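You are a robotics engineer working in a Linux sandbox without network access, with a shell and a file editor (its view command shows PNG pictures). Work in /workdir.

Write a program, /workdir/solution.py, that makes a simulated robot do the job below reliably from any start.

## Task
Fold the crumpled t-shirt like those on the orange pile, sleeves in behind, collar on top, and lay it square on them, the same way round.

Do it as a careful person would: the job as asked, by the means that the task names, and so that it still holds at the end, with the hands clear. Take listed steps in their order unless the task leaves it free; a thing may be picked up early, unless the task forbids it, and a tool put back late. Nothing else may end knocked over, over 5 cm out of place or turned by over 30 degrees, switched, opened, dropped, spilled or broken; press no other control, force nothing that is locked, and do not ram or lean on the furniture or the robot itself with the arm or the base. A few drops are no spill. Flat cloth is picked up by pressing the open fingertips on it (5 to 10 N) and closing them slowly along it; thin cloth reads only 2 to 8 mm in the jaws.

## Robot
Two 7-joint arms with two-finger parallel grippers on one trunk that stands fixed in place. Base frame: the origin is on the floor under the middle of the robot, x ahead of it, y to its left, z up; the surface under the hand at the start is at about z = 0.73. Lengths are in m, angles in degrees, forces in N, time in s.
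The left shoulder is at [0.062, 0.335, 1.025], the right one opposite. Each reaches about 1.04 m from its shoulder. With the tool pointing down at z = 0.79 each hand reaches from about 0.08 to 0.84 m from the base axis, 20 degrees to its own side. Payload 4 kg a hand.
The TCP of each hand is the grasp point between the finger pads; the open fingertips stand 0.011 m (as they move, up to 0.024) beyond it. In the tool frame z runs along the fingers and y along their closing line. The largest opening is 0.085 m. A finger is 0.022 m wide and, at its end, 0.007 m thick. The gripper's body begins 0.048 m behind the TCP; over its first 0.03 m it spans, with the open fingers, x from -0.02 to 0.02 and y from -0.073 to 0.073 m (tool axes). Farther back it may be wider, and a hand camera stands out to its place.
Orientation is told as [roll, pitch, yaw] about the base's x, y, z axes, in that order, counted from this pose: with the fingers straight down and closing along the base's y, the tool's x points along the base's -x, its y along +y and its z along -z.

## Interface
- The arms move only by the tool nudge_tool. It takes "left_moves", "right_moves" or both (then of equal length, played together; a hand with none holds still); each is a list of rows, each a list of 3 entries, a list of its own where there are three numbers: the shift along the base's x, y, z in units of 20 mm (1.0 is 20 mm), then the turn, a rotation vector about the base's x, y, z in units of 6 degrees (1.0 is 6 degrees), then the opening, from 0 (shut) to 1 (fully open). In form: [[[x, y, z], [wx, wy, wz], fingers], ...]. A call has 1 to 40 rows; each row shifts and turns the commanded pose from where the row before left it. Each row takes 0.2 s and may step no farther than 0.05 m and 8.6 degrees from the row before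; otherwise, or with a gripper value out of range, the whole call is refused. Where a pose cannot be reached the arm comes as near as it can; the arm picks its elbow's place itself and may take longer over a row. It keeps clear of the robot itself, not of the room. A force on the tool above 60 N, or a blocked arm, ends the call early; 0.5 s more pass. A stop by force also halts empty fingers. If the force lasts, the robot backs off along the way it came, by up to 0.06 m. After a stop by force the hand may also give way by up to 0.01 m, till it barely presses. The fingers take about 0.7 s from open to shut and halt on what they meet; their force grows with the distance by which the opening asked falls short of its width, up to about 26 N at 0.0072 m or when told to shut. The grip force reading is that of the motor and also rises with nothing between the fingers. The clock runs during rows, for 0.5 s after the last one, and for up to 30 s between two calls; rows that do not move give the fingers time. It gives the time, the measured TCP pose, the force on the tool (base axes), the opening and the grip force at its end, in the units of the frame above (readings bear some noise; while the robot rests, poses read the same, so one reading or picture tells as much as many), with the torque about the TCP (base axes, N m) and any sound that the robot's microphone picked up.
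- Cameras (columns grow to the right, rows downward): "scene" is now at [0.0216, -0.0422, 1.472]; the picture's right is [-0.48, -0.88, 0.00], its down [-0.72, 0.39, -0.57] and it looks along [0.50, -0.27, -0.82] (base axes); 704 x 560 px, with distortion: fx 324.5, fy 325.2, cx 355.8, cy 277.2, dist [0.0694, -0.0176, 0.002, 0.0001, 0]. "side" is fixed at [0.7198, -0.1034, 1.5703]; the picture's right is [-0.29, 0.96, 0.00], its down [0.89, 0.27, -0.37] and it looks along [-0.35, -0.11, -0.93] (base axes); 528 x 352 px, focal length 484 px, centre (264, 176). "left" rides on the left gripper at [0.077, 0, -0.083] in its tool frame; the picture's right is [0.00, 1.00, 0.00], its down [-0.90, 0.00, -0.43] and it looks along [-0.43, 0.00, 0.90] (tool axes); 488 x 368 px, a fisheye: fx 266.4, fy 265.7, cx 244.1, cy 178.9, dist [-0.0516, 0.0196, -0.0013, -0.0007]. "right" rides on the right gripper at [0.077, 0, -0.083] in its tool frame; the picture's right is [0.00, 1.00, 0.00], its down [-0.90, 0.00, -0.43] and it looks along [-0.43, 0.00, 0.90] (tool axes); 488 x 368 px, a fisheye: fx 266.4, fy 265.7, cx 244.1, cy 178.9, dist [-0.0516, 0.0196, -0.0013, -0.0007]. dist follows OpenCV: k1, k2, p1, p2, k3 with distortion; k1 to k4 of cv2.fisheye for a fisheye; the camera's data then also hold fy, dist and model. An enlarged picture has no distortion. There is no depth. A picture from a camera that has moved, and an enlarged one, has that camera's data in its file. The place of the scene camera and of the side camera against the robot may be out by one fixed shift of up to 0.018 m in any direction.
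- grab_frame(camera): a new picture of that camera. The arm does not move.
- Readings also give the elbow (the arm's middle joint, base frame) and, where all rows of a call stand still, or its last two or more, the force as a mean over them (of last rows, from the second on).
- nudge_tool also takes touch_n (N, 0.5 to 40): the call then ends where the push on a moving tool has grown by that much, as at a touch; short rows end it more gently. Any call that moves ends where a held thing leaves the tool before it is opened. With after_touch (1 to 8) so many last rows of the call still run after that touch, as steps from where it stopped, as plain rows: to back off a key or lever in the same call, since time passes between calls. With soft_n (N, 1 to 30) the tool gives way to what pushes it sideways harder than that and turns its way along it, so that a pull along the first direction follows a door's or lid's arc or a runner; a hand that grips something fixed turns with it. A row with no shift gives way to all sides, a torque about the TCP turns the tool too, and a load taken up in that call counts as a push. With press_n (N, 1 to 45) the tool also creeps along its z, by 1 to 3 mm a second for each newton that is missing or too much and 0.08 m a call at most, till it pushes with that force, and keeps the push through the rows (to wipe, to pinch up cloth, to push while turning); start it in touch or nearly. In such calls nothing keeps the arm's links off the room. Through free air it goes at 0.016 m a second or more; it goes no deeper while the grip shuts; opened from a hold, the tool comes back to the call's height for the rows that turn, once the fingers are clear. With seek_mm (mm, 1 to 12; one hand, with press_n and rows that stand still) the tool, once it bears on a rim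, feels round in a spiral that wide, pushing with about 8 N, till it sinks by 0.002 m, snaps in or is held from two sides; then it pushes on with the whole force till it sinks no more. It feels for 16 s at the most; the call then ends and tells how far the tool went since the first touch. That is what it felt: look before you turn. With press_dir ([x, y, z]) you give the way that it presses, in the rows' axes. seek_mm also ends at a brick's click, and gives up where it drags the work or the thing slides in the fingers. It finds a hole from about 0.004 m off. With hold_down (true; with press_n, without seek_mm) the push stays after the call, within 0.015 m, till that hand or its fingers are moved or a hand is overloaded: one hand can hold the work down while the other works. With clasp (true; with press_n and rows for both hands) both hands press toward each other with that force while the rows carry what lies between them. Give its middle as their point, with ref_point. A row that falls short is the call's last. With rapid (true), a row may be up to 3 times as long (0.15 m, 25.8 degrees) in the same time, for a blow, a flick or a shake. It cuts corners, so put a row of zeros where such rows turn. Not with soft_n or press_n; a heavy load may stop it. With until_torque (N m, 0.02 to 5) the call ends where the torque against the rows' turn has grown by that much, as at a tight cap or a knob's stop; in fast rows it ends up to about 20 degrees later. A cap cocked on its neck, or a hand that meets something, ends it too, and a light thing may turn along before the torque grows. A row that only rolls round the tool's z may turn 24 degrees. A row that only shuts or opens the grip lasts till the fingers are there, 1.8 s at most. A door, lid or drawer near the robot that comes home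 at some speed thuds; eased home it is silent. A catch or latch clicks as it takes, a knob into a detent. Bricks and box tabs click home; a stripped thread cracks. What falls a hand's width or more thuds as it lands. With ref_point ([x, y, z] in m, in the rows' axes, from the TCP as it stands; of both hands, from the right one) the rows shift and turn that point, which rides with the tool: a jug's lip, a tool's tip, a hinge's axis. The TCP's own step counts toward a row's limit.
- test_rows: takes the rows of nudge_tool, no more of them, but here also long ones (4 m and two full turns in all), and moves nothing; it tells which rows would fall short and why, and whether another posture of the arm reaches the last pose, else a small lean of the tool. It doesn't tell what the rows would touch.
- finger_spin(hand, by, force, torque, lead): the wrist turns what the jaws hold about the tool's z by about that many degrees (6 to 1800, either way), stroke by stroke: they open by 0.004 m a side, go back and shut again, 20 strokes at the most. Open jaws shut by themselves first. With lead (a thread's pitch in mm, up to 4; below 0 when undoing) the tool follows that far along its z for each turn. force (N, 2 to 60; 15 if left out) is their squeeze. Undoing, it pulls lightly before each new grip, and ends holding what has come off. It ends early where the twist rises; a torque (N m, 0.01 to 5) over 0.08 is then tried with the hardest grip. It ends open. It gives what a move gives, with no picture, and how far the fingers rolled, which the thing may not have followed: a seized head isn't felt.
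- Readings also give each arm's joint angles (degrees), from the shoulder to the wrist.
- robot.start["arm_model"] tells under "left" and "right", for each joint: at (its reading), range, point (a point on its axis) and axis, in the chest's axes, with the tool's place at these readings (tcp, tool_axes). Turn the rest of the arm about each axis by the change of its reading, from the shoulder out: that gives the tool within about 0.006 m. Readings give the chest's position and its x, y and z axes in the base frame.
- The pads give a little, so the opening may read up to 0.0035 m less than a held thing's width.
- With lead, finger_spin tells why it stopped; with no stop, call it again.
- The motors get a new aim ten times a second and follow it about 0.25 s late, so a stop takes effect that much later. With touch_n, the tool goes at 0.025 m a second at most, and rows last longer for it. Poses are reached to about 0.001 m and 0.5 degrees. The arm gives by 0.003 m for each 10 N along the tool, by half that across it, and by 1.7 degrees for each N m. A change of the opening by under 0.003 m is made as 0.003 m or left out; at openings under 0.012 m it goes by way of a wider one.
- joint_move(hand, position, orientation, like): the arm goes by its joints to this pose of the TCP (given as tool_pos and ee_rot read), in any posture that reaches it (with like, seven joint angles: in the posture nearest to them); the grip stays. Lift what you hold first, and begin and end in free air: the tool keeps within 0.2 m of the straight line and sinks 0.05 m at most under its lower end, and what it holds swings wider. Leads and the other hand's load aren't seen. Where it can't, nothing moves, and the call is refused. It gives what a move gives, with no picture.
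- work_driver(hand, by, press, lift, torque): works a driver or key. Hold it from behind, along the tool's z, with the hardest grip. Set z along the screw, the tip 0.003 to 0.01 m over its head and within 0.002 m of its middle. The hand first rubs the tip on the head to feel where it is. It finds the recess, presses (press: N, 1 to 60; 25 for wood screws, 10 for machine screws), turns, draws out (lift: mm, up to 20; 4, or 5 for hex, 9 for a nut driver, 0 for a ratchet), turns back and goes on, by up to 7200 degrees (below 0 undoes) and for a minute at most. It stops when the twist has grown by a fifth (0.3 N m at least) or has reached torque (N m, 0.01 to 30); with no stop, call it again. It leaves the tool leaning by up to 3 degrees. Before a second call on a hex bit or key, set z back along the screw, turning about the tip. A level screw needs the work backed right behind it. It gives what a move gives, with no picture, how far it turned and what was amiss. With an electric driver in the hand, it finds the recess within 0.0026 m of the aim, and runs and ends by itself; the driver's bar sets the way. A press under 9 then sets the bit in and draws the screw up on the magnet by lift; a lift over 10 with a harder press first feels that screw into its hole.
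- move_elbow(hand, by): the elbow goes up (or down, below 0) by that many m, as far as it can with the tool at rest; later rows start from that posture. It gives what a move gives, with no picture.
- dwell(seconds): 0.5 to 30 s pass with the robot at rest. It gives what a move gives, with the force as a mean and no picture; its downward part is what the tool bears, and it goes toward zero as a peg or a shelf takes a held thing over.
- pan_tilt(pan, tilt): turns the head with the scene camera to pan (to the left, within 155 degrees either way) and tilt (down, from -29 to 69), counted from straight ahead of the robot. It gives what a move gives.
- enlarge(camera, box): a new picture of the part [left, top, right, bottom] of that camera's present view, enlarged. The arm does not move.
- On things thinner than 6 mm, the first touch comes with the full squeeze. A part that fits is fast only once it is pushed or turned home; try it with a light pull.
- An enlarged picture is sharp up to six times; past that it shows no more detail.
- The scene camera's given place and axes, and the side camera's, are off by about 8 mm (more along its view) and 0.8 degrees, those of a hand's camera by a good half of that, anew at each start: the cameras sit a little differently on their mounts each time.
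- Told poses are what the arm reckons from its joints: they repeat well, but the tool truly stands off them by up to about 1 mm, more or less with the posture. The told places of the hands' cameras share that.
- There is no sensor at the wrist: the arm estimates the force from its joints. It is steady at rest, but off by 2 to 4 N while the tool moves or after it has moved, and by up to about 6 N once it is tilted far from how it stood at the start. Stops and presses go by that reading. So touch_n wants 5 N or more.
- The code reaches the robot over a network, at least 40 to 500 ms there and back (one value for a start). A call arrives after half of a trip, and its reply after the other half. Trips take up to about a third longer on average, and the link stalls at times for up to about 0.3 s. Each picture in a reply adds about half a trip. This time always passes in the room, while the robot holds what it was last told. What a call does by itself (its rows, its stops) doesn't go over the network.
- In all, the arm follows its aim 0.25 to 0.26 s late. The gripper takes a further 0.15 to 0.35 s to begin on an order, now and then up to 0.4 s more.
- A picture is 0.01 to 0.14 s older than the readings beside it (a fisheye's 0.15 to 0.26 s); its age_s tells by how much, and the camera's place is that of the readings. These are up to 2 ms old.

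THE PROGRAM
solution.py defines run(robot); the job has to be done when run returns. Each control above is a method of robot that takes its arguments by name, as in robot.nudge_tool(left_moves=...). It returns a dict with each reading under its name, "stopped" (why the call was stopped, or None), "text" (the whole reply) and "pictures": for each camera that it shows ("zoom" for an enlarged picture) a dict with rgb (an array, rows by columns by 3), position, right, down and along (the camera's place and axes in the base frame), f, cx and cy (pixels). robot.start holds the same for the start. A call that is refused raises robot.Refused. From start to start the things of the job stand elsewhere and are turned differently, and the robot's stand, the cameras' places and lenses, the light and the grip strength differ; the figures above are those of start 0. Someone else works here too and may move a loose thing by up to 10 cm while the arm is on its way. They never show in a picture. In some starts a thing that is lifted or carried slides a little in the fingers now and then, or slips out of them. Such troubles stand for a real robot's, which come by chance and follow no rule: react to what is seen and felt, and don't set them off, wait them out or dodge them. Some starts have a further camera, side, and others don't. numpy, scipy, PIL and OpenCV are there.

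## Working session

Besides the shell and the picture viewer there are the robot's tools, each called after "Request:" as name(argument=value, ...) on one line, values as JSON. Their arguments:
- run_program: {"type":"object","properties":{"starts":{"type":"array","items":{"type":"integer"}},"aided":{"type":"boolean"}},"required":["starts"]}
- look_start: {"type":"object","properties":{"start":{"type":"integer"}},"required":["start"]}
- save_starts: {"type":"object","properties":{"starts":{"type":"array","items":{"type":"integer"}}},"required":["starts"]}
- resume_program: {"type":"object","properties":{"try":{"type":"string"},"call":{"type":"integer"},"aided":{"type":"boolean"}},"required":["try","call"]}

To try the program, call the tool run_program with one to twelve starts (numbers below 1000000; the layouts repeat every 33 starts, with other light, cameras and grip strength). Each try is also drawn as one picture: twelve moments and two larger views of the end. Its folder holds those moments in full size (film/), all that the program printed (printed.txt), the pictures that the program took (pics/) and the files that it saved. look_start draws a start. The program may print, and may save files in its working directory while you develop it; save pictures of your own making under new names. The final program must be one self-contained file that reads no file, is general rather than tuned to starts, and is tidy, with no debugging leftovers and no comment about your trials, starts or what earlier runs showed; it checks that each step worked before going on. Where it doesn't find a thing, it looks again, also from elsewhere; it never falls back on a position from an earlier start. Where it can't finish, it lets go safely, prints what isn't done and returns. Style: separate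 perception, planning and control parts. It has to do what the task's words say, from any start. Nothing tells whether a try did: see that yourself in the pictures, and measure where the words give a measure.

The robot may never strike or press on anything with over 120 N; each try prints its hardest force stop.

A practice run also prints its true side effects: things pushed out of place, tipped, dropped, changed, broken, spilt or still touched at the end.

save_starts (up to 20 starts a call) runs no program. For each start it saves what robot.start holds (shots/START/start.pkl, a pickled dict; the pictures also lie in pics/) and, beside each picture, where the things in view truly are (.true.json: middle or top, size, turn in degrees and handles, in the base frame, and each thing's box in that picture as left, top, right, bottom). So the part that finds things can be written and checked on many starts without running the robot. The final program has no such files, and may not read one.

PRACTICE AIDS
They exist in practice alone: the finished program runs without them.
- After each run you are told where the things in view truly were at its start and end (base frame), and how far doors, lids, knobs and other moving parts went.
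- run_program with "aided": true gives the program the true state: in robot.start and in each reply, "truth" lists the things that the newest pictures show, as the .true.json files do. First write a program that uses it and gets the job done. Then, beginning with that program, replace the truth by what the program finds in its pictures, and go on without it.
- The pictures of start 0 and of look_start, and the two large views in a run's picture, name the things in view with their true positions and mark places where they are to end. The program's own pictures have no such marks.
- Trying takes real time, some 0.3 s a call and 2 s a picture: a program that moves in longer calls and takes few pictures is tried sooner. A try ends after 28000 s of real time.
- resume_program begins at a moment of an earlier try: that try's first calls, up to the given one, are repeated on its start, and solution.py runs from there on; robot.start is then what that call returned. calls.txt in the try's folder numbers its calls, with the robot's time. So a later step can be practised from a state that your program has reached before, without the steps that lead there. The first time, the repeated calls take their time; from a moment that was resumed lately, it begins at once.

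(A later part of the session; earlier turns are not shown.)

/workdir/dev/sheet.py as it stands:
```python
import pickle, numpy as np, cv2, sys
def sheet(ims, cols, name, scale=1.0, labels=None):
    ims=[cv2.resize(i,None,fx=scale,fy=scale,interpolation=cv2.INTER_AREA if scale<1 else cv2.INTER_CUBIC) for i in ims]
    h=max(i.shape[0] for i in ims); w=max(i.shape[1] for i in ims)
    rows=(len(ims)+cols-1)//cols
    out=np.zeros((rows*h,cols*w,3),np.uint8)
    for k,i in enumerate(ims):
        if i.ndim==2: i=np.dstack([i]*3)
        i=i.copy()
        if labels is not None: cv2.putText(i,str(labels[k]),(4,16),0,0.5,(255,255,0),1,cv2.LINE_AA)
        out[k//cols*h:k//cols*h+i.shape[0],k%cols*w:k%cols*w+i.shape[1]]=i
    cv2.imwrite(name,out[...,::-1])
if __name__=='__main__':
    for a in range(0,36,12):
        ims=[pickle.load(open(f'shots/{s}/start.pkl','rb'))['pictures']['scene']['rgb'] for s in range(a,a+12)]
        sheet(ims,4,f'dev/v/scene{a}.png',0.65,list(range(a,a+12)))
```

```bash
cd /workdir && ls && ls dev dev/src runs && cat dev/src/a_head.py dev/src/b_view.py
```

```text
__pycache__
dev
pics
runs
shots
solution.py
start0
dev:
cam.py
dbg.py
e1.py
lib0.py
mk.sh
sheet.py
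show.py
src
v
x1.py

dev/src:
a_head.py
b_view.py
e_control.py

runs:
002_start1
004_start0
005_start0
006_start0
007_start0
008_start0
009_start0
010_start0
011_start0
012_start0
013_start24
013_start26
013_start32
013_start7
from dataclasses import dataclass, replace

import cv2
import numpy as np
from scipy import ndimage
from scipy.optimize import least_squares
from scipy.spatial.transform import Rotation

HANDS = ("left", "right")
SHOULDER = {"left": np.array([0.062, 0.335, 1.025]), "right": np.array([0.062, -0.335, 1.025])}
TABLE_Z = 0.73          # nominal; the fingertips feel the true height at every pinch
TIP = 0.024             # the shut fingertips stand this far beyond the TCP
UPPER_ARM, FOREARM = 0.421, 0.314
WRIST = 0.31            # from the TCP back to the wrist's centre
WRIST_REACH = 0.705     # from the shoulder to the wrist, with the elbow still bent
JAW = 0.085             # largest opening
CAMERA_IN_TOOL = np.array([0.077, 0.0, -0.083])


def unit(degrees):
    return np.array([np.cos(np.radians(degrees)), np.sin(np.radians(degrees))])


def heading(vector):
    return float(np.degrees(np.arctan2(vector[1], vector[0])))


def wrap(degrees, period=360.0):
    return (degrees + period / 2) % period - period / 2


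def length(vector):
    return float(np.linalg.norm(vector))


def at_height(xy, z):
    return np.array([xy[0], xy[1], z])


@dataclass(frozen=True)
class Frame:
    """Plane coordinates: u runs along `angle`, v to the left of it."""
    origin: np.ndarray
    angle: float

    @property
    def axes(self):
        return np.array([unit(self.angle), unit(self.angle + 90)])

    def world(self, uv):
        return self.origin + np.asarray(uv, float) @ self.axes

    def local(self, xy):
        return (np.asarray(xy, float) - self.origin) @ self.axes.T


# ---------------------------------------------------------------- perception: pictures

class View:
    """A picture with its camera. `mount` is a shift and a turn that correct its pose, in its own axes."""

    def __init__(self, picture, mount=(0.0,) * 6):
        self.picture = picture
        self.rgb = np.ascontiguousarray(picture["rgb"], np.uint8)
        told = np.array([picture["right"], picture["down"], picture["along"]], float)
        self.axes = Rotation.from_rotvec(mount[3:]).as_matrix() @ told
        self.position = np.asarray(picture["position"], float) + np.asarray(mount[:3]) @ told

    def project(self, points):
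        """Pixels at which points of the base frame are seen."""
        x, y, z = np.moveaxis((np.asarray(points, float) - self.position) @ self.axes.T, -1, 0)
        lens = self.picture
        if lens.get("model") == "fisheye":
            radius = np.maximum(np.hypot(x, y), 1e-9)
            theta = np.arctan2(radius, z)
            scale = theta * np.polyval([*lens["dist"][::-1], 1.0], theta ** 2) / radius
            a, b = x * scale, y * scale
        else:
            a, b = (np.clip(c / np.maximum(z, 1e-3), -1.8, 1.8) for c in (x, y))
            if lens.get("dist") is not None:
                k1, k2, p1, p2, k3 = lens["dist"]
                r2 = a * a + b * b
                scale = np.polyval([k3, k2, k1, 1.0], r2)
                a, b = (a * scale + 2 * p1 * a * b + p2 * (r2 + 2 * a * a),
                        b * scale + 2 * p2 * a * b + p1 * (r2 + 2 * b * b))
        return np.stack([a * lens["f"] + lens["cx"], b * lens.get("fy", lens["f"]) + lens["cy"]], -1)

    def box_round(self, points):
        """The part of the picture that holds these points, for `enlarge`."""
        pixels = self.project(points)
        size = np.array(self.rgb.shape[1::-1])
        low, high = np.clip(pixels.min(0), 0, size - 16), np.clip(pixels.max(0), 16, size)
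        return [int(low[0]), int(low[1]), int(high[0]), int(high[1])]

    def shifted(self, xy, z_from, z_to):
        """Where a point that seems to lie at xy on one level lies if it is on another."""
        scale = (self.position[2] - z_to) / (self.position[2] - z_from)
        return self.position[:2] + (np.asarray(xy) - self.position[:2]) * scale


class Plan:
    """A view redrawn to scale as a level plane seen from above, x upward and y to the left."""

    def __init__(self, view, centre, reach, z, cell=0.001):
        self.view, self.z, self.cell = view, z, cell
        self.corner = np.asarray(centre[:2], float) + reach
        count = int(round(2 * reach / cell))
        xy = self.world(np.stack(np.mgrid[:count, :count], -1))
        pixels = view.project(np.dstack([xy, np.full((count, count), z)])).astype(np.float32) - 0.5
        self.rgb = cv2.remap(view.rgb, pixels[..., 0], pixels[..., 1], cv2.INTER_LINEAR)
        self.seen = self.rgb.any(-1)
        logs = np.log(cv2.GaussianBlur(self.rgb.astype(np.float32), (0, 0), 0.8) + 4)
        self.red = logs[..., 0] - logs[..., 1]
        self.yellow = logs[..., 1] - logs[..., 2]
        self.light = logs[..., 0]

    def world(self, cells):
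        return self.corner - np.asarray(cells) * self.cell

    def cells(self, xy):
        return (self.corner - np.asarray(xy)) / self.cell

    def sample(self, layer, xy):
        rows_columns = np.moveaxis(self.cells(xy), -1, 0)
        return ndimage.map_coordinates(np.asarray(layer, np.float32), rows_columns, order=1)

    def disc(self, radius):
        size = 2 * int(round(radius / self.cell)) + 1
        return cv2.getStructuringElement(cv2.MORPH_ELLIPSE, (size, size))

    def opened(self, mask, radius):
        return cv2.morphologyEx(mask.astype(np.uint8), cv2.MORPH_OPEN, self.disc(radius)) > 0

    def closed(self, mask, radius):
        return cv2.morphologyEx(mask.astype(np.uint8), cv2.MORPH_CLOSE, self.disc(radius)) > 0

    def patches(self, mask, least_area):
        labels, count = ndimage.label(mask)
        areas = np.bincount(labels.ravel(), minlength=count + 1) * self.cell ** 2
        return [Patch(self, labels == k) for k in range(1, count + 1) if areas[k] >= least_area]


class Patch:
    """A connected region of a plan."""

    def __init__(self, plan, mask):
        self.plan, self.mask = plan, mask
        self.points = plan.world(np.argwhere(mask))
        self.centre = self.points.mean(0)
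        self.area = len(self.points) * plan.cell ** 2

    def holds(self, xy):
        return self.plan.sample(self.mask, np.atleast_2d(xy)) > 0.5

    def outline(self, spacing=0.002):
        """The border, counterclockwise and evenly spaced."""
        contours, _ = cv2.findContours(self.mask.astype(np.uint8), cv2.RETR_EXTERNAL, cv2.CHAIN_APPROX_NONE)
        ring = self.plan.world(max(contours, key=len)[:, 0, ::-1])
        ring = ndimage.gaussian_filter1d(ring, 1.5, axis=0, mode="wrap")
        ahead = np.roll(ring, -1, 0)
        if np.sum(ring[:, 0] * ahead[:, 1] - ring[:, 1] * ahead[:, 0]) < 0:
            ring = ring[::-1]
        ring = np.vstack([ring, ring[:1]])
        run = np.r_[0, np.cumsum(np.linalg.norm(np.diff(ring, axis=0), axis=1))]
        stations = np.arange(0, run[-1], spacing)
        return np.stack([np.interp(stations, run, ring[:, k]) for k in (0, 1)], -1)


def garments(plan):
    """The orange garments in a plan, with their print filled in."""
    warm = (plan.red + plan.yellow > 0.55) & (plan.red < 1.2 * plan.yellow + 0.3)
    orange = warm & (plan.red > 0.38)
    found = plan.patches(ndimage.binary_fill_holes(plan.opened(warm, 0.002)), 0.005)
    return [patch for patch in found if orange[patch.mask].mean() > 0.35]


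def sun_on(garment):
    """The middle of the yellow disc of the print, if it shows."""
    plan = garment.plan
    yellow = garment.mask & (plan.red < 0.5 * np.median(plan.red[garment.mask])) & (plan.yellow > 0.3)
    discs = plan.patches(plan.opened(yellow, 0.006), 0.0005)
    return max(discs, key=lambda disc: disc.area).centre if discs else None


def locate_and_calibrate(sightings, guess):
    """From (picture, pixel) pairs of one point: that point, the camera's mount and the worst misfit in pixels."""
    spread = np.array([0.003] * 3 + [np.radians(0.3)] * 3)

    def misfit(x):
        seen = [View(picture, x[3:] * spread).project(x[:3]) - pixel for picture, pixel in sightings]
        return np.r_[np.ravel(seen) / 0.4, x[3:]]

    fit = least_squares(misfit, np.r_[guess, np.zeros(6)], x_scale=[0.003] * 3 + [1] * 6)
    return fit.x[:3], fit.x[3:] * spread, 0.4 * np.abs(fit.fun[:-6]).max()
```

```bash
cd /workdir && cat dev/src/e_control.py dev/dbg.py dev/x1.py dev/e1.py dev/mk.sh dev/show.py
```

```text
# ---------------------------------------------------------------- control

@dataclass(frozen=True)
class Pose:
    """A hand's goal. `lean` points where the fingers point, and its length is their angle to the plumb line."""
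    position: np.ndarray
    yaw: float
    lean: np.ndarray
    opening: float

    @property
    def rotation(self):
        swing = Rotation.from_rotvec([self.lean[1], -self.lean[0], 0.0], degrees=True)
        return swing * Rotation.from_euler("z", self.yaw, degrees=True)

    @property
    def fingers(self):
        return self.rotation.apply([0.0, 0.0, -1.0])

    @property
    def tip(self):
        return self.position + TIP * self.fingers

    def toward(self, other, share):
        return Pose(self.position + (other.position - self.position) * share,
                    self.yaw + (other.yaw - self.yaw) * share,
                    self.lean + (other.lean - self.lean) * share, other.opening)

    def moved(self, shift):
        return replace(self, position=self.position + shift)


def easy_yaw(hand, xy):
    """The yaw that puts the last joint in the middle of its range."""
    return 180 + heading(np.asarray(xy[:2]) - SHOULDER[hand][:2])


def within_reach(hand, pose):
    """Whether the arm gets there with its elbow up and bent, and the wrist short of its stop."""
    line = pose.position - WRIST * pose.fingers - SHOULDER[hand]
    span = length(line)
    if span > WRIST_REACH:
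        return False
    dip = np.arccos(np.clip((FOREARM ** 2 + span ** 2 - UPPER_ARM ** 2) / (2 * FOREARM * span), -1, 1))
    rise = np.arcsin(line[2] / span) - dip
    forearm = np.r_[np.cos(rise) * unit(heading(line)), np.sin(rise)]
    return forearm @ pose.fingers > np.cos(np.radians(106))


def tip_pose(hand, tip, yaw, opening, lean=(0.0, 0.0), give=None):
    """The pose with the fingertips at `tip`, leaning further along `give` where the wrist is out of reach."""
    tip = np.asarray(tip, float)
    outward = tip[:2] - SHOULDER[hand][:2]
    give = outward / length(outward) if give is None else give * np.sign(give @ outward)
    for extra in range(0, 41, 2):
        pose = Pose(tip, yaw, np.asarray(lean, float) + extra * give, opening)
        pose = pose.moved(-TIP * pose.fingers)
        if within_reach(hand, pose):
            break
    return pose


def camera_pose(place, target, yaw):
    """The pose from which a hand's camera at `place` sees `target` in the part of its picture free of fingers."""
    ray = np.asarray(target, float) - place
    slant = np.degrees(np.arctan2(length(ray[:2]), -ray[2])) * unit(heading(ray))
    pose = Pose(np.zeros(3), yaw, slant - 11 * unit(yaw), 1.0)
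    return pose.moved(place - pose.rotation.apply(CAMERA_IN_TOOL * [-1, 1, -1]))


class Arms:
    """Moves the two hands and keeps their latest readings."""

    def __init__(self, robot):
        self.robot = robot
        self.reading = robot.start
        self.opening = {hand: self.gap(hand) / JAW if self.gap(hand) > 0.012 else 0.0 for hand in HANDS}

    def gap(self, hand):
        return min(float(self.reading[f"{hand}_finger_gap"]), JAW)

    def force(self, hand):
        return np.array(self.reading[f"{hand}_wrist_force"], float)

    def pose(self, hand):
        position = np.array(self.reading[f"{hand}_tool_pos"], float)
        rotation = Rotation.from_euler("xyz", self.reading[f"{hand}_ee_rot"], degrees=True)
        fingers = rotation.apply([0.0, 0.0, -1.0])
        lean = np.degrees(np.arccos(np.clip(-fingers[2], -1, 1))) * unit(heading(fingers))
        swing = Pose(position, 0.0, lean, 0.0).rotation
        yaw, middle = (swing.inv() * rotation).as_euler("zyx", degrees=True)[0], easy_yaw(hand, position)
        return Pose(position, middle + wrap(yaw - middle), lean, self.opening[hand])

    def play(self, tracks, **options):
        """Runs through the poses, a row each. False if the robot stopped on the way."""
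        rows = {}
        for hand, track in tracks.items():
            rows[hand] = [[((b.position - a.position) / 0.02).tolist(),
                           ((b.rotation * a.rotation.inv()).as_rotvec(degrees=True) / 6).tolist(),
                           float(b.opening)] for a, b in zip([self.pose(hand)] + track, track)]
        for first in range(0, max(map(len, rows.values())), 40):
            moves = {f"{hand}_moves": rows[hand][first:first + 40] for hand in rows}
            self.reading = self.robot.nudge_tool(**moves, **options)
            for hand in rows:
                self.opening[hand] = moves[f"{hand}_moves"][-1][2]
            if self.reading["stopped"]:
                return False
        return True

    def follow(self, ways, step=0.045, **options):
        """Moves the hands together through their waypoints. True if they got to the last ones."""
        steps = np.broadcast_to(step, len(next(iter(ways.values()))))
        tracks = {hand: [self.pose(hand)] for hand in ways}
        for k, stride in enumerate(steps):
            legs = {hand: (tracks[hand][-1], ways[hand][k]) for hand in ways}
            count = max(max(length(b.position - a.position) / stride,
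                            np.hypot(b.yaw - a.yaw, length(b.lean - a.lean)) / 7.8) for a, b in legs.values())
            count = max(1, int(np.ceil(count)))
            for hand, (a, b) in legs.items():
                tracks[hand] += [a.toward(b, (i + 1) / count) for i in range(count)]
        finished = self.play({hand: track[1:] for hand, track in tracks.items()}, **options)
        return finished and all(length(self.pose(hand).position - way[-1].position) < 0.015
                                for hand, way in ways.items())

    def holding(self, hand):
        return self.opening[hand] == 0 and self.gap(hand) > 0.0012

    def swing_to(self, hand, pose):
        """Goes to a pose in free air by the joints, ending with the elbow up and the wrist untwisted."""
        azimuth, sign = easy_yaw(hand, pose.position) - 180, 1 if hand == "right" else -1
        joints = [sign * azimuth, 25, 0, 90, 0, 65, sign * (pose.yaw - azimuth - 180)]
        try:
            self.reading = self.robot.joint_move(hand=hand, position=pose.position.tolist(), like=joints,
                                                 orientation=pose.rotation.as_euler("xyz", degrees=True).tolist())
        except self.robot.Refused:
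            return False
        return not self.reading["stopped"]


import pickle, time
T0=[time.time()]
def grid(plan,marks=()):
    im=plan.rgb.copy(); H,W=im.shape[:2]
    for k in range(-30,30):
        v=k*0.05; r,c=np.round(plan.cells([v,v])).astype(int)
        if 0<=r<H: cv2.putText(im,f'{v:.2f}',(2,r+4),0,0.4,(255,255,0),1); im[r,40::10]=(255,255,255)
        if 0<=c<W: cv2.putText(im,f'{v:.2f}',(c-16,12),0,0.4,(255,255,0),1); im[16::10,c]=(255,255,255)
    for m in marks:
        r,c=plan.cells(m[:2]); cv2.circle(im,(int(c),int(r)),3,(0,255,0),-1)
    return im
NS=[0]
def save(plan,name='',marks=()):
    NS[0]+=1; n=f'o_{NS[0]:02d}{name}'
    cv2.imwrite(n+'.png',grid(plan,marks)[...,::-1])
    pickle.dump(dict(picture=plan.view.picture,position=plan.view.position,centre=plan.world(np.array(plan.rgb.shape[:2])/2),reach=plan.rgb.shape[0]*plan.cell/2,z=plan.z,cell=plan.cell),open(n+'.pkl','wb'))
def show(A,tag,hands=HANDS):
    r=A.reading
    print(f"[{tag}] t={r['time_s']} real={time.time()-T0[0]:.0f} {r['stopped'] or ''}",*[f"| {h[0]} {np.round(A.pose(h).tip,3).tolist()} F{r[h+'_wrist_force']} gap {r[h+'_finger_gap']} {r[h+'_finger_force']}" for h in hands])
def truth(r):
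    for t in r.get('truth',[]):
        if 'crumpled' in t['name']: print('   truth',t['own_corners'],t['neck'],'top',t['top_z'],'open',t['lies_open']); return t
Z=np.zeros(2)
def up(A,h,z): p=A.pose(h); return replace(p,position=at_height(p.position,max(z,p.position[2])))
def look(A,c,name='',z=TABLE_Z+0.004,reach=0.26,height=0.45,yaw=180):
    A.follow({'left':[up(A,'left',0.85),tip_pose('left',[0.34,0.27,0.9],150,0.4)],'right':[up(A,'right',0.85),camera_pose(at_height(c-[0.04,0.03],TABLE_Z+height),at_height(c,TABLE_Z),yaw)]})
    r=A.robot.grab_frame(camera='right'); truth(r)
    plan=Plan(View(r['pictures']['right'],MOUNT),c,reach,z); save(plan,name)
    g=garments(plan); return min(g,key=lambda p:length(p.centre-c))
MOUNT=np.zeros(6)
def pinch(A,spots,opening=0.42,z=TABLE_Z,press=6):
    P={h:(lambda dz,h=h,s=s:tip_pose(h,at_height(s[0],z+dz),s[1],opening,lean=s[2] if len(s)>2 else Z,give=unit(s[1]))) for h,s in spots.items()}
    A.follow({h:[P[h](0.09),P[h](0.025),P[h](0.005)] for h in spots},step=[0.045,0.045,0.012])
    A.play({h:[replace(A.pose(h),opening=g).moved([0.0001*(k%2),0,0]) for k,g in enumerate([opening]*2+[opening*0.72,opening*0.45,0,0,0,0],1)] for h in spots},press_n=press)
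    show(A,'pinched',list(spots))
def carry(A,ways,step=0.025,leans=None,yaws=None):
    A.follow({h:[tip_pose(h,p,A.pose(h).yaw if yaws is None else yaws[h][k],0,lean=A.pose(h).lean if leans is None else leans[h][k]) for k,p in enumerate(w)] for h,w in ways.items()},step=step); show(A,'carried',list(ways))
def release(A,hands,back=Z,opening=0.3):
    A.play({h:[replace(A.pose(h),opening=opening).moved([0,0,d]) for d in (0.0002,0.0004,0.0006,0.0008)]+[replace(A.pose(h),opening=opening).moved(at_height(back*f,d)) for f,d in ((0.5,0.015),(1,0.035),(1,0.07))] for h in hands})
def arc(p,q,h,z0=0.734,z1=0.738,n=6):
    p=np.array(p[:2]);q=np.array(q[:2])
    return [[*(p+(q-p)*(1-np.cos(t))/2), z0+(z1-z0)*t/np.pi+h*np.sin(t)] for t in np.linspace(0,np.pi,n+1)[1:]]
def run(robot):
    global MOUNT
    A=Arms(robot); T0[0]=time.time(); print('wall',time.time()%10000)
    th=robot.start['truth']; pile=max([t['centre'] for t in th if 'folded' in t['name']],key=lambda c:c[2]); sh=truth(robot.start)
    p=np.array([pile[0],pile[1],0.79])
    print(A.swing_to('left',tip_pose('left',[0.34,0.25,0.95],160,1)),A.reading['left_joint angles']); show(A,'l')
    print(A.swing_to('right',tip_pose('right',[0.38,-0.30,0.97],185,1)),A.reading['right_joint angles']); show(A,'r')
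    r=robot.pan_tilt(pan=0,tilt=52); r=robot.grab_frame(camera='scene'); save(Plan(View(r['pictures']['scene']),[0.6,0],0.7,TABLE_Z,0.002),'scene')
    S=[]
    for off,yaw in (([-0.16,0.18],270),([-0.16,0.08],100),([0,0],180)):
        q=camera_pose(p+[*off,0.30],p,yaw)
        ok=A.follow({'right':[q]}); print(ok,within_reach('right',q),A.reading['right_joint angles'],A.reading['time_s'])
        pic=robot.grab_frame(camera='right')['pictures']['right']
        plan=Plan(View(pic),p,0.15,0.79); save(plan,'pile')
        g=min(garments(plan),key=lambda g:length(g.centre-p[:2])); s=sun_on(g)
        S.append((pic,plan.view.project(at_height(s,0.79))))
    pt,MOUNT,err=locate_and_calibrate(S,p); print('sun',(pt-p).round(4),MOUNT.round(4),err)
    c=np.array(sh['centre'][:2])
    look(A,c,'heap',height=0.36,reach=0.2)
    v=View(robot.grab_frame(camera='right')['pictures']['right'],MOUNT)
    pic=robot.enlarge(camera='right',box=v.box_round([at_height(c+[a,b],0.74) for a in(-.13,.13) for b in (-.13,.13)]))['pictures']['zoom']
    save(Plan(View(pic,MOUNT),c,0.15,0.733,0.0005),'zoom',[sh['own_corners'][0]])
    oc=np.array(sh['own_corners']); an=heading(oc[2]-oc[0])-104
    F=Frame(oc[0,:2],an)
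    pinch(A,{'right':(F.world([-0.010,0.014]),180+an)})
    y0=p[1]+0.40
    a=A.pose('right').tip
    carry(A,{'right':[a+[0,0,0.12],[a[0]-0.03,a[1]+0.08,0.98],[a[0]-0.12,a[1]+0.12,0.90],[a[0]-0.19,a[1]+0.12,0.78],[a[0]-0.23,a[1]+0.12,0.735]]},step=0.04)
    release(A,['right'])
    look(A,np.array([a[0]-0.1,a[1]+0.1]),'after',height=0.40); show(A,'end'); print('wall',time.time()%10000)
cd /workdir; cat dev/src/*.py dev/dbg.py "$@" > solution.py; python3 -m py_compile solution.py; date
import sys,glob,cv2,os
sys.path.insert(0,'/workdir/dev')
from sheet import sheet
run=sys.argv[1]
runs=[run] if os.path.isdir(run) else sorted(glob.glob(f'/workdir/runs/{run}*'))
cols=int(sys.argv[2]); sc=float(sys.argv[3])
pats=sys.argv[4:] or ['']
fs=[]
for run in runs:
  for p in pats:
    if p.startswith('o_'): fs+=sorted(glob.glob(f'{run}/{p}*.png'))
    else: fs+=[f for f in sorted(glob.glob(f'{run}/pics/*{p}*.png')) if p or not os.path.basename(f).startswith('000')]
ims=[cv2.imread(f)[...,::-1] for f in fs]
ims=[cv2.resize(i,None,fx=704/i.shape[1],fy=704/i.shape[1],interpolation=cv2.INTER_AREA) if i.shape[1]>704 else i for i in ims]
sheet(ims,cols,'/workdir/dev/v/a.png',sc,[('' if len(runs)==1 else f.split('_start')[1].split('/')[0]+':')+os.path.basename(f)[:-4] for f in fs])
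```

```bash
cd /workdir && ls runs/013_start26 && python3 dev/show.py 013 4 0.7 o_01 o_05 o_06 o_07
```

```text
calls.txt
film
film.png
o_01scene.pkl
o_01scene.png
o_02pile.pkl
o_02pile.png
o_03pile.pkl
o_03pile.png
o_04pile.pkl
o_04pile.png
o_05heap.pkl
o_05heap.png
o_06zoom.pkl
o_06zoom.png
o_07after.pkl
o_07after.png
pics
printed.txt
solution.py
```

View /workdir/dev/v/a.png

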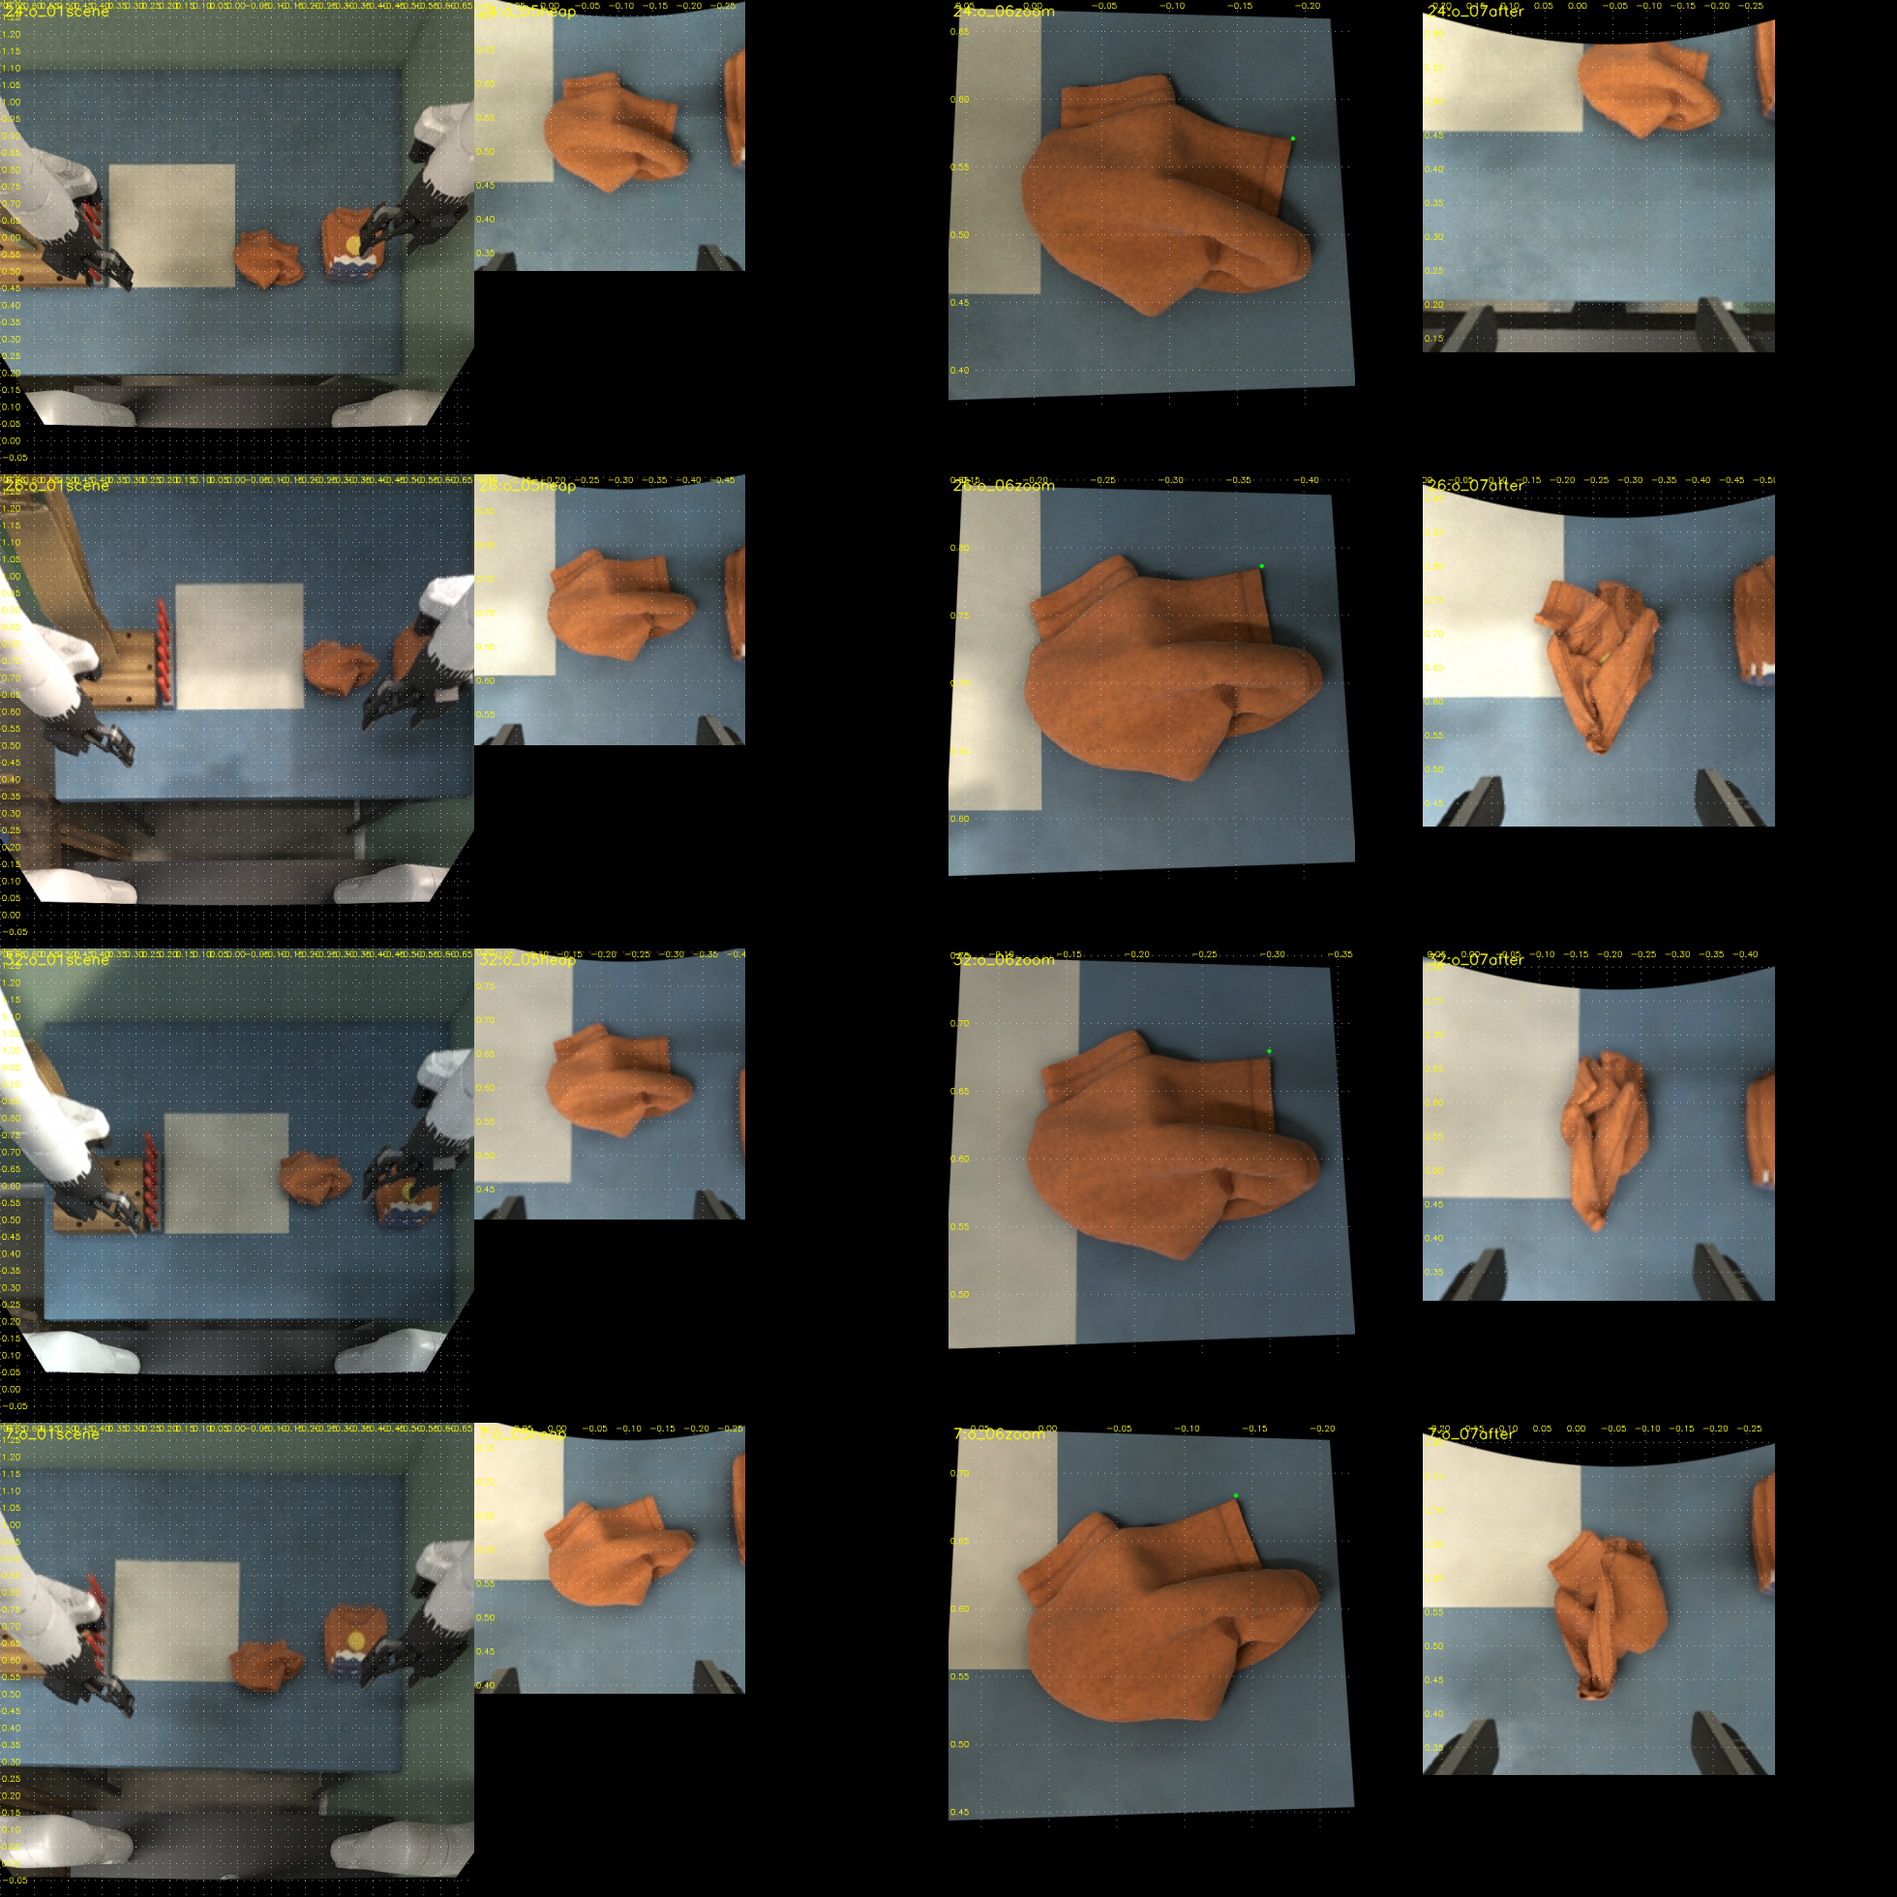

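```bash
cd /workdir && tail -12 runs/012_start0/printed.txt | cut -c1-400; tail -8 runs/012_start0/calls.txt | cut -c1-200; tail -30 runs/012_start0/solution.py; python3 -c "
import json
for t in json.load(open('shots/0/pics/000_scene.true.json')) if False else []: print(t)
"; ls shots/0 shots/0/pics
```

```text
   truth [[0.402, -0.039, 0.745], [0.417, 0.073, 0.751], [0.634, 0.142, 0.746], [0.629, 0.08, 0.76]] [0.733, 0.079, 0.732] top 0.764 open 0.67
[29.5, 44.3, 11.4, 34.6, -19.4, 100.7, 84.7] [0.319, -0.1901, 1.3249]
[a] t=198.6 real=148  | l [0.341, 0.269, 0.9] F[-0.5, 0.2, 0.8] gap 0.0346 0.1 | r [0.579, -0.002, 1.061] F[0.0, 0.5, 0.5] gap 0.0851 0.0
   truth [[0.402, -0.039, 0.745], [0.417, 0.073, 0.751], [0.634, 0.142, 0.746], [0.629, 0.08, 0.76]] [0.733, 0.079, 0.732] top 0.764 open 0.67
[40.4, 57.4, 10.0, 5.6, -6.3, 117.8, -42.7] [0.3342, -0.1042, 1.251]
[b] t=203.5 real=224  | l [0.341, 0.27, 0.9] F[-0.4, 0.3, 0.6] gap 0.0346 0.1 | r [0.554, 0.063, 1.06] F[0.0, 0.6, 1.0] gap 0.0851 0.0
mount [-0.00026525 -0.00159345 -0.00072608] 0.064609 0.064547
[pinched] t=214.8 real=268  | l [0.64, 0.179, 0.734] F[0.5, 0.0, 6.1] gap 0.0072 3.5
[carried] t=219.3 real=291  | l [0.65, 0.106, 0.736] F[-0.2, 0.8, 3.8] gap 0.0042 25.7
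   truth [[0.406, -0.039, 0.746], [0.423, 0.062, 0.744], [0.645, 0.079, 0.735], [0.623, 0.06, 0.758]] [0.734, 0.085, 0.732] top 0.761 open 0.59
[c] t=223.8 real=305  | l [0.65, 0.106, 0.801] F[-0.5, -0.4, 0.7] gap 0.0258 0.0 | r [0.554, 0.063, 1.06] F[-0.2, 0.5, 1.2] gap 0.0851 0.1
98 203.5 s nudge_tool
99 203.7 s grab_frame
100 207.1 s nudge_tool
101 214.8 s nudge_tool
102 219.3 s nudge_tool
103 222.8 s nudge_tool
104 223.8 s nudge_tool
105 224.0 s grab_frame
def up(A,h,z): p=A.pose(h); return replace(p,position=at_height(p.position,max(z,p.position[2])))
def look(A,c,name='',z=TABLE_Z+0.004,reach=0.26,height=0.45,yaw=180):
    A.follow({'left':[up(A,'left',0.85),tip_pose('left',[0.34,0.27,0.9],150,0.4)],'right':[up(A,'right',0.85),camera_pose(c,height,yaw)]})
    r=A.robot.grab_frame(camera='right'); truth(r)
    plan=Plan(View(r['pictures']['right'],MOUNT),c,reach,z); save(plan,name)
    g=garments(plan); return min(g,key=lambda p:length(p.centre-c))
MOUNT=np.zeros(3)
def pinch(A,spots,opening=0.42,z=TABLE_Z,press=6):
    P={h:(lambda dz,h=h,s=s:tip_pose(h,at_height(s[0],z+dz),s[1],opening,lean=s[2] if len(s)>2 else Z,give=unit(s[1]))) for h,s in spots.items()}
    A.follow({h:[P[h](0.09),P[h](0.025),P[h](0.005)] for h in spots},step=[0.045,0.045,0.012])
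    A.play({h:[replace(A.pose(h),opening=g).moved([0.0001*(k%2),0,0]) for k,g in enumerate([opening]*2+[opening*0.72,opening*0.45,0,0,0,0],1)] for h in spots},press_n=press)
    show(A,'pinched',list(spots))
def carry(A,ways,step=0.025,leans=None,yaws=None):
    A.follow({h:[tip_pose(h,p,A.pose(h).yaw if yaws is None else yaws[h][k],0,lean=A.pose(h).lean if leans is None else leans[h][k]) for k,p in enumerate(w)] for h,w in ways.items()},step=step); show(A,'carried',list(ways))
def release(A,hands,back=Z,opening=0.3):
    A.play({h:[replace(A.pose(h),opening=opening).moved([0,0,d]) for d in (0.0002,0.0004,0.0006,0.0008)]+[replace(A.pose(h),opening=opening).moved(at_height(back*f,d)) for f,d in ((0.5,0.015),(1,0.035),(1,0.07))] for h in hands})
def arc(p,q,h,z0=0.734,z1=0.738,n=6):
    p=np.array(p[:2]);q=np.array(q[:2])
    return [[*(p+(q-p)*(1-np.cos(t))/2), z0+(z1-z0)*t/np.pi+h*np.sin(t)] for t in np.linspace(0,np.pi,n+1)[1:]]
def run(robot):
    global MOUNT
    A=Arms(robot); c=np.array([0.56,0.05])
    a=look(A,c,'a',yaw=290); print(A.reading['right_joint angles'],A.reading['right_elbow']); show(A,'a')
    b=look(A,c,'b',yaw=110); print(A.reading['right_joint angles'],A.reading['right_elbow']); show(A,'b')
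    d=(a.centre-b.centre)/2; MOUNT=b.plan.view.axes@at_height(d,0); print('mount',MOUNT,a.area,b.area)
    F=Frame(np.array([0.737,0.085]),11)
    pinch(A,{'left':(F.world([-0.08,0.112]),191)})
    carry(A,{'left':arc(F.world([-0.08,0.112]),F.world([-0.08,0.035]),0.03)})
    release(A,['left'])
    s=look(A,c,'c'); show(A,'c')
shots/0:
pics
start.pkl

shots/0/pics:
000_left.json
000_left.png
000_left.true.json
000_right.json
000_right.png
000_right.true.json
000_scene.json
000_scene.png
000_scene.true.json
000_side.json
000_side.png
000_side.true.json
```

```bash
cd /workdir && python3 - <<'E'
import json,glob
f=sorted(glob.glob('shots/0/**/*scene*.true.json',recursive=True))[0]
d=json.load(open(f))
for t in (d if isinstance(d,list) else d.get('things',d)): print(json.dumps(t)[:700])
E
```

```text
{"name": "crumpled t-shirt", "centre": [0.604, -0.153, 0.75], "corners": [[0.652, -0.257, 0.732], [0.685, -0.088, 0.738], [0.558, -0.097, 0.765], [0.553, -0.264, 0.752]], "top_z": 0.791, "own_corners": [[0.652, -0.257, 0.732], [0.564, -0.174, 0.731], [0.611, -0.087, 0.731], [0.682, -0.17, 0.737]], "lies_open": 0.27, "neck": [0.62, -0.197, 0.742], "box": [261, 238, 338, 283]}
{"name": "folded orange t-shirt", "centre": [0.61, -0.436, 0.78], "size": [0.163, 0.178, 0.02], "yaw": -90.0, "tilt": 0, "foot_top_z": [0.77, 0.79], "box": [347, 193, 415, 242]}
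{"name": "folded orange t-shirt", "centre": [0.615, -0.432, 0.76], "size": [0.163, 0.178, 0.02], "yaw": -89.0, "tilt": 0, "foot_top_z": [0.748, 0.772], "box": [346, 213, 412, 247]}
{"name": "red peg", "centre": [0.52, 0.287, 0.774], "size": [0.016, 0.016, 0.08], "yaw": -90.0, "tilt": 0, "foot_top_z": [0.734, 0.814], "box": [98, 347, 126, 366]}
{"name": "red peg", "centre": [0.56, 0.287, 0.774], "size": [0.016, 0.016, 0.08], "yaw": -90.0, "tilt": 0, "foot_top_z": [0.734, 0.814], "box": [96, 331, 123, 350]}
{"name": "folded orange t-shirt", "centre": [0.608, -0.44, 0.74], "size": [0.163, 0.178, 0.02], "yaw": -91.0, "tilt": 0, "foot_top_z": [0.728, 0.752], "box": [350, 223, 414, 252]}
{"name": "red peg", "centre": [0.6, 0.287, 0.774], "size": [0.016, 0.016, 0.08], "yaw": -90.0, "tilt": 0, "foot_top_z": [0.734, 0.814], "box": [95, 317, 121, 336]}
{"name": "red peg", "centre": [0.64, 0.287, 0.774], "size": [0.016, 0.016, 0.08], "yaw": -90.0, "tilt": 0, "foot_top_z": [0.734, 0.814], "box": [93, 302, 119, 322]}
{"name": "red peg", "centre": [0.68, 0.287, 0.774], "size": [0.016, 0.016, 0.08], "yaw": -90.0, "tilt": 0, "foot_top_z": [0.734, 0.814], "box": [92, 289, 117, 310]}
{"name": "red peg", "centre": [0.72, 0.287, 0.774], "size": [0.016, 0.016, 0.08], "yaw": -90.0, "tilt": 0, "foot_top_z": [0.734, 0.814], "box": [90, 277, 114, 297]}
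```

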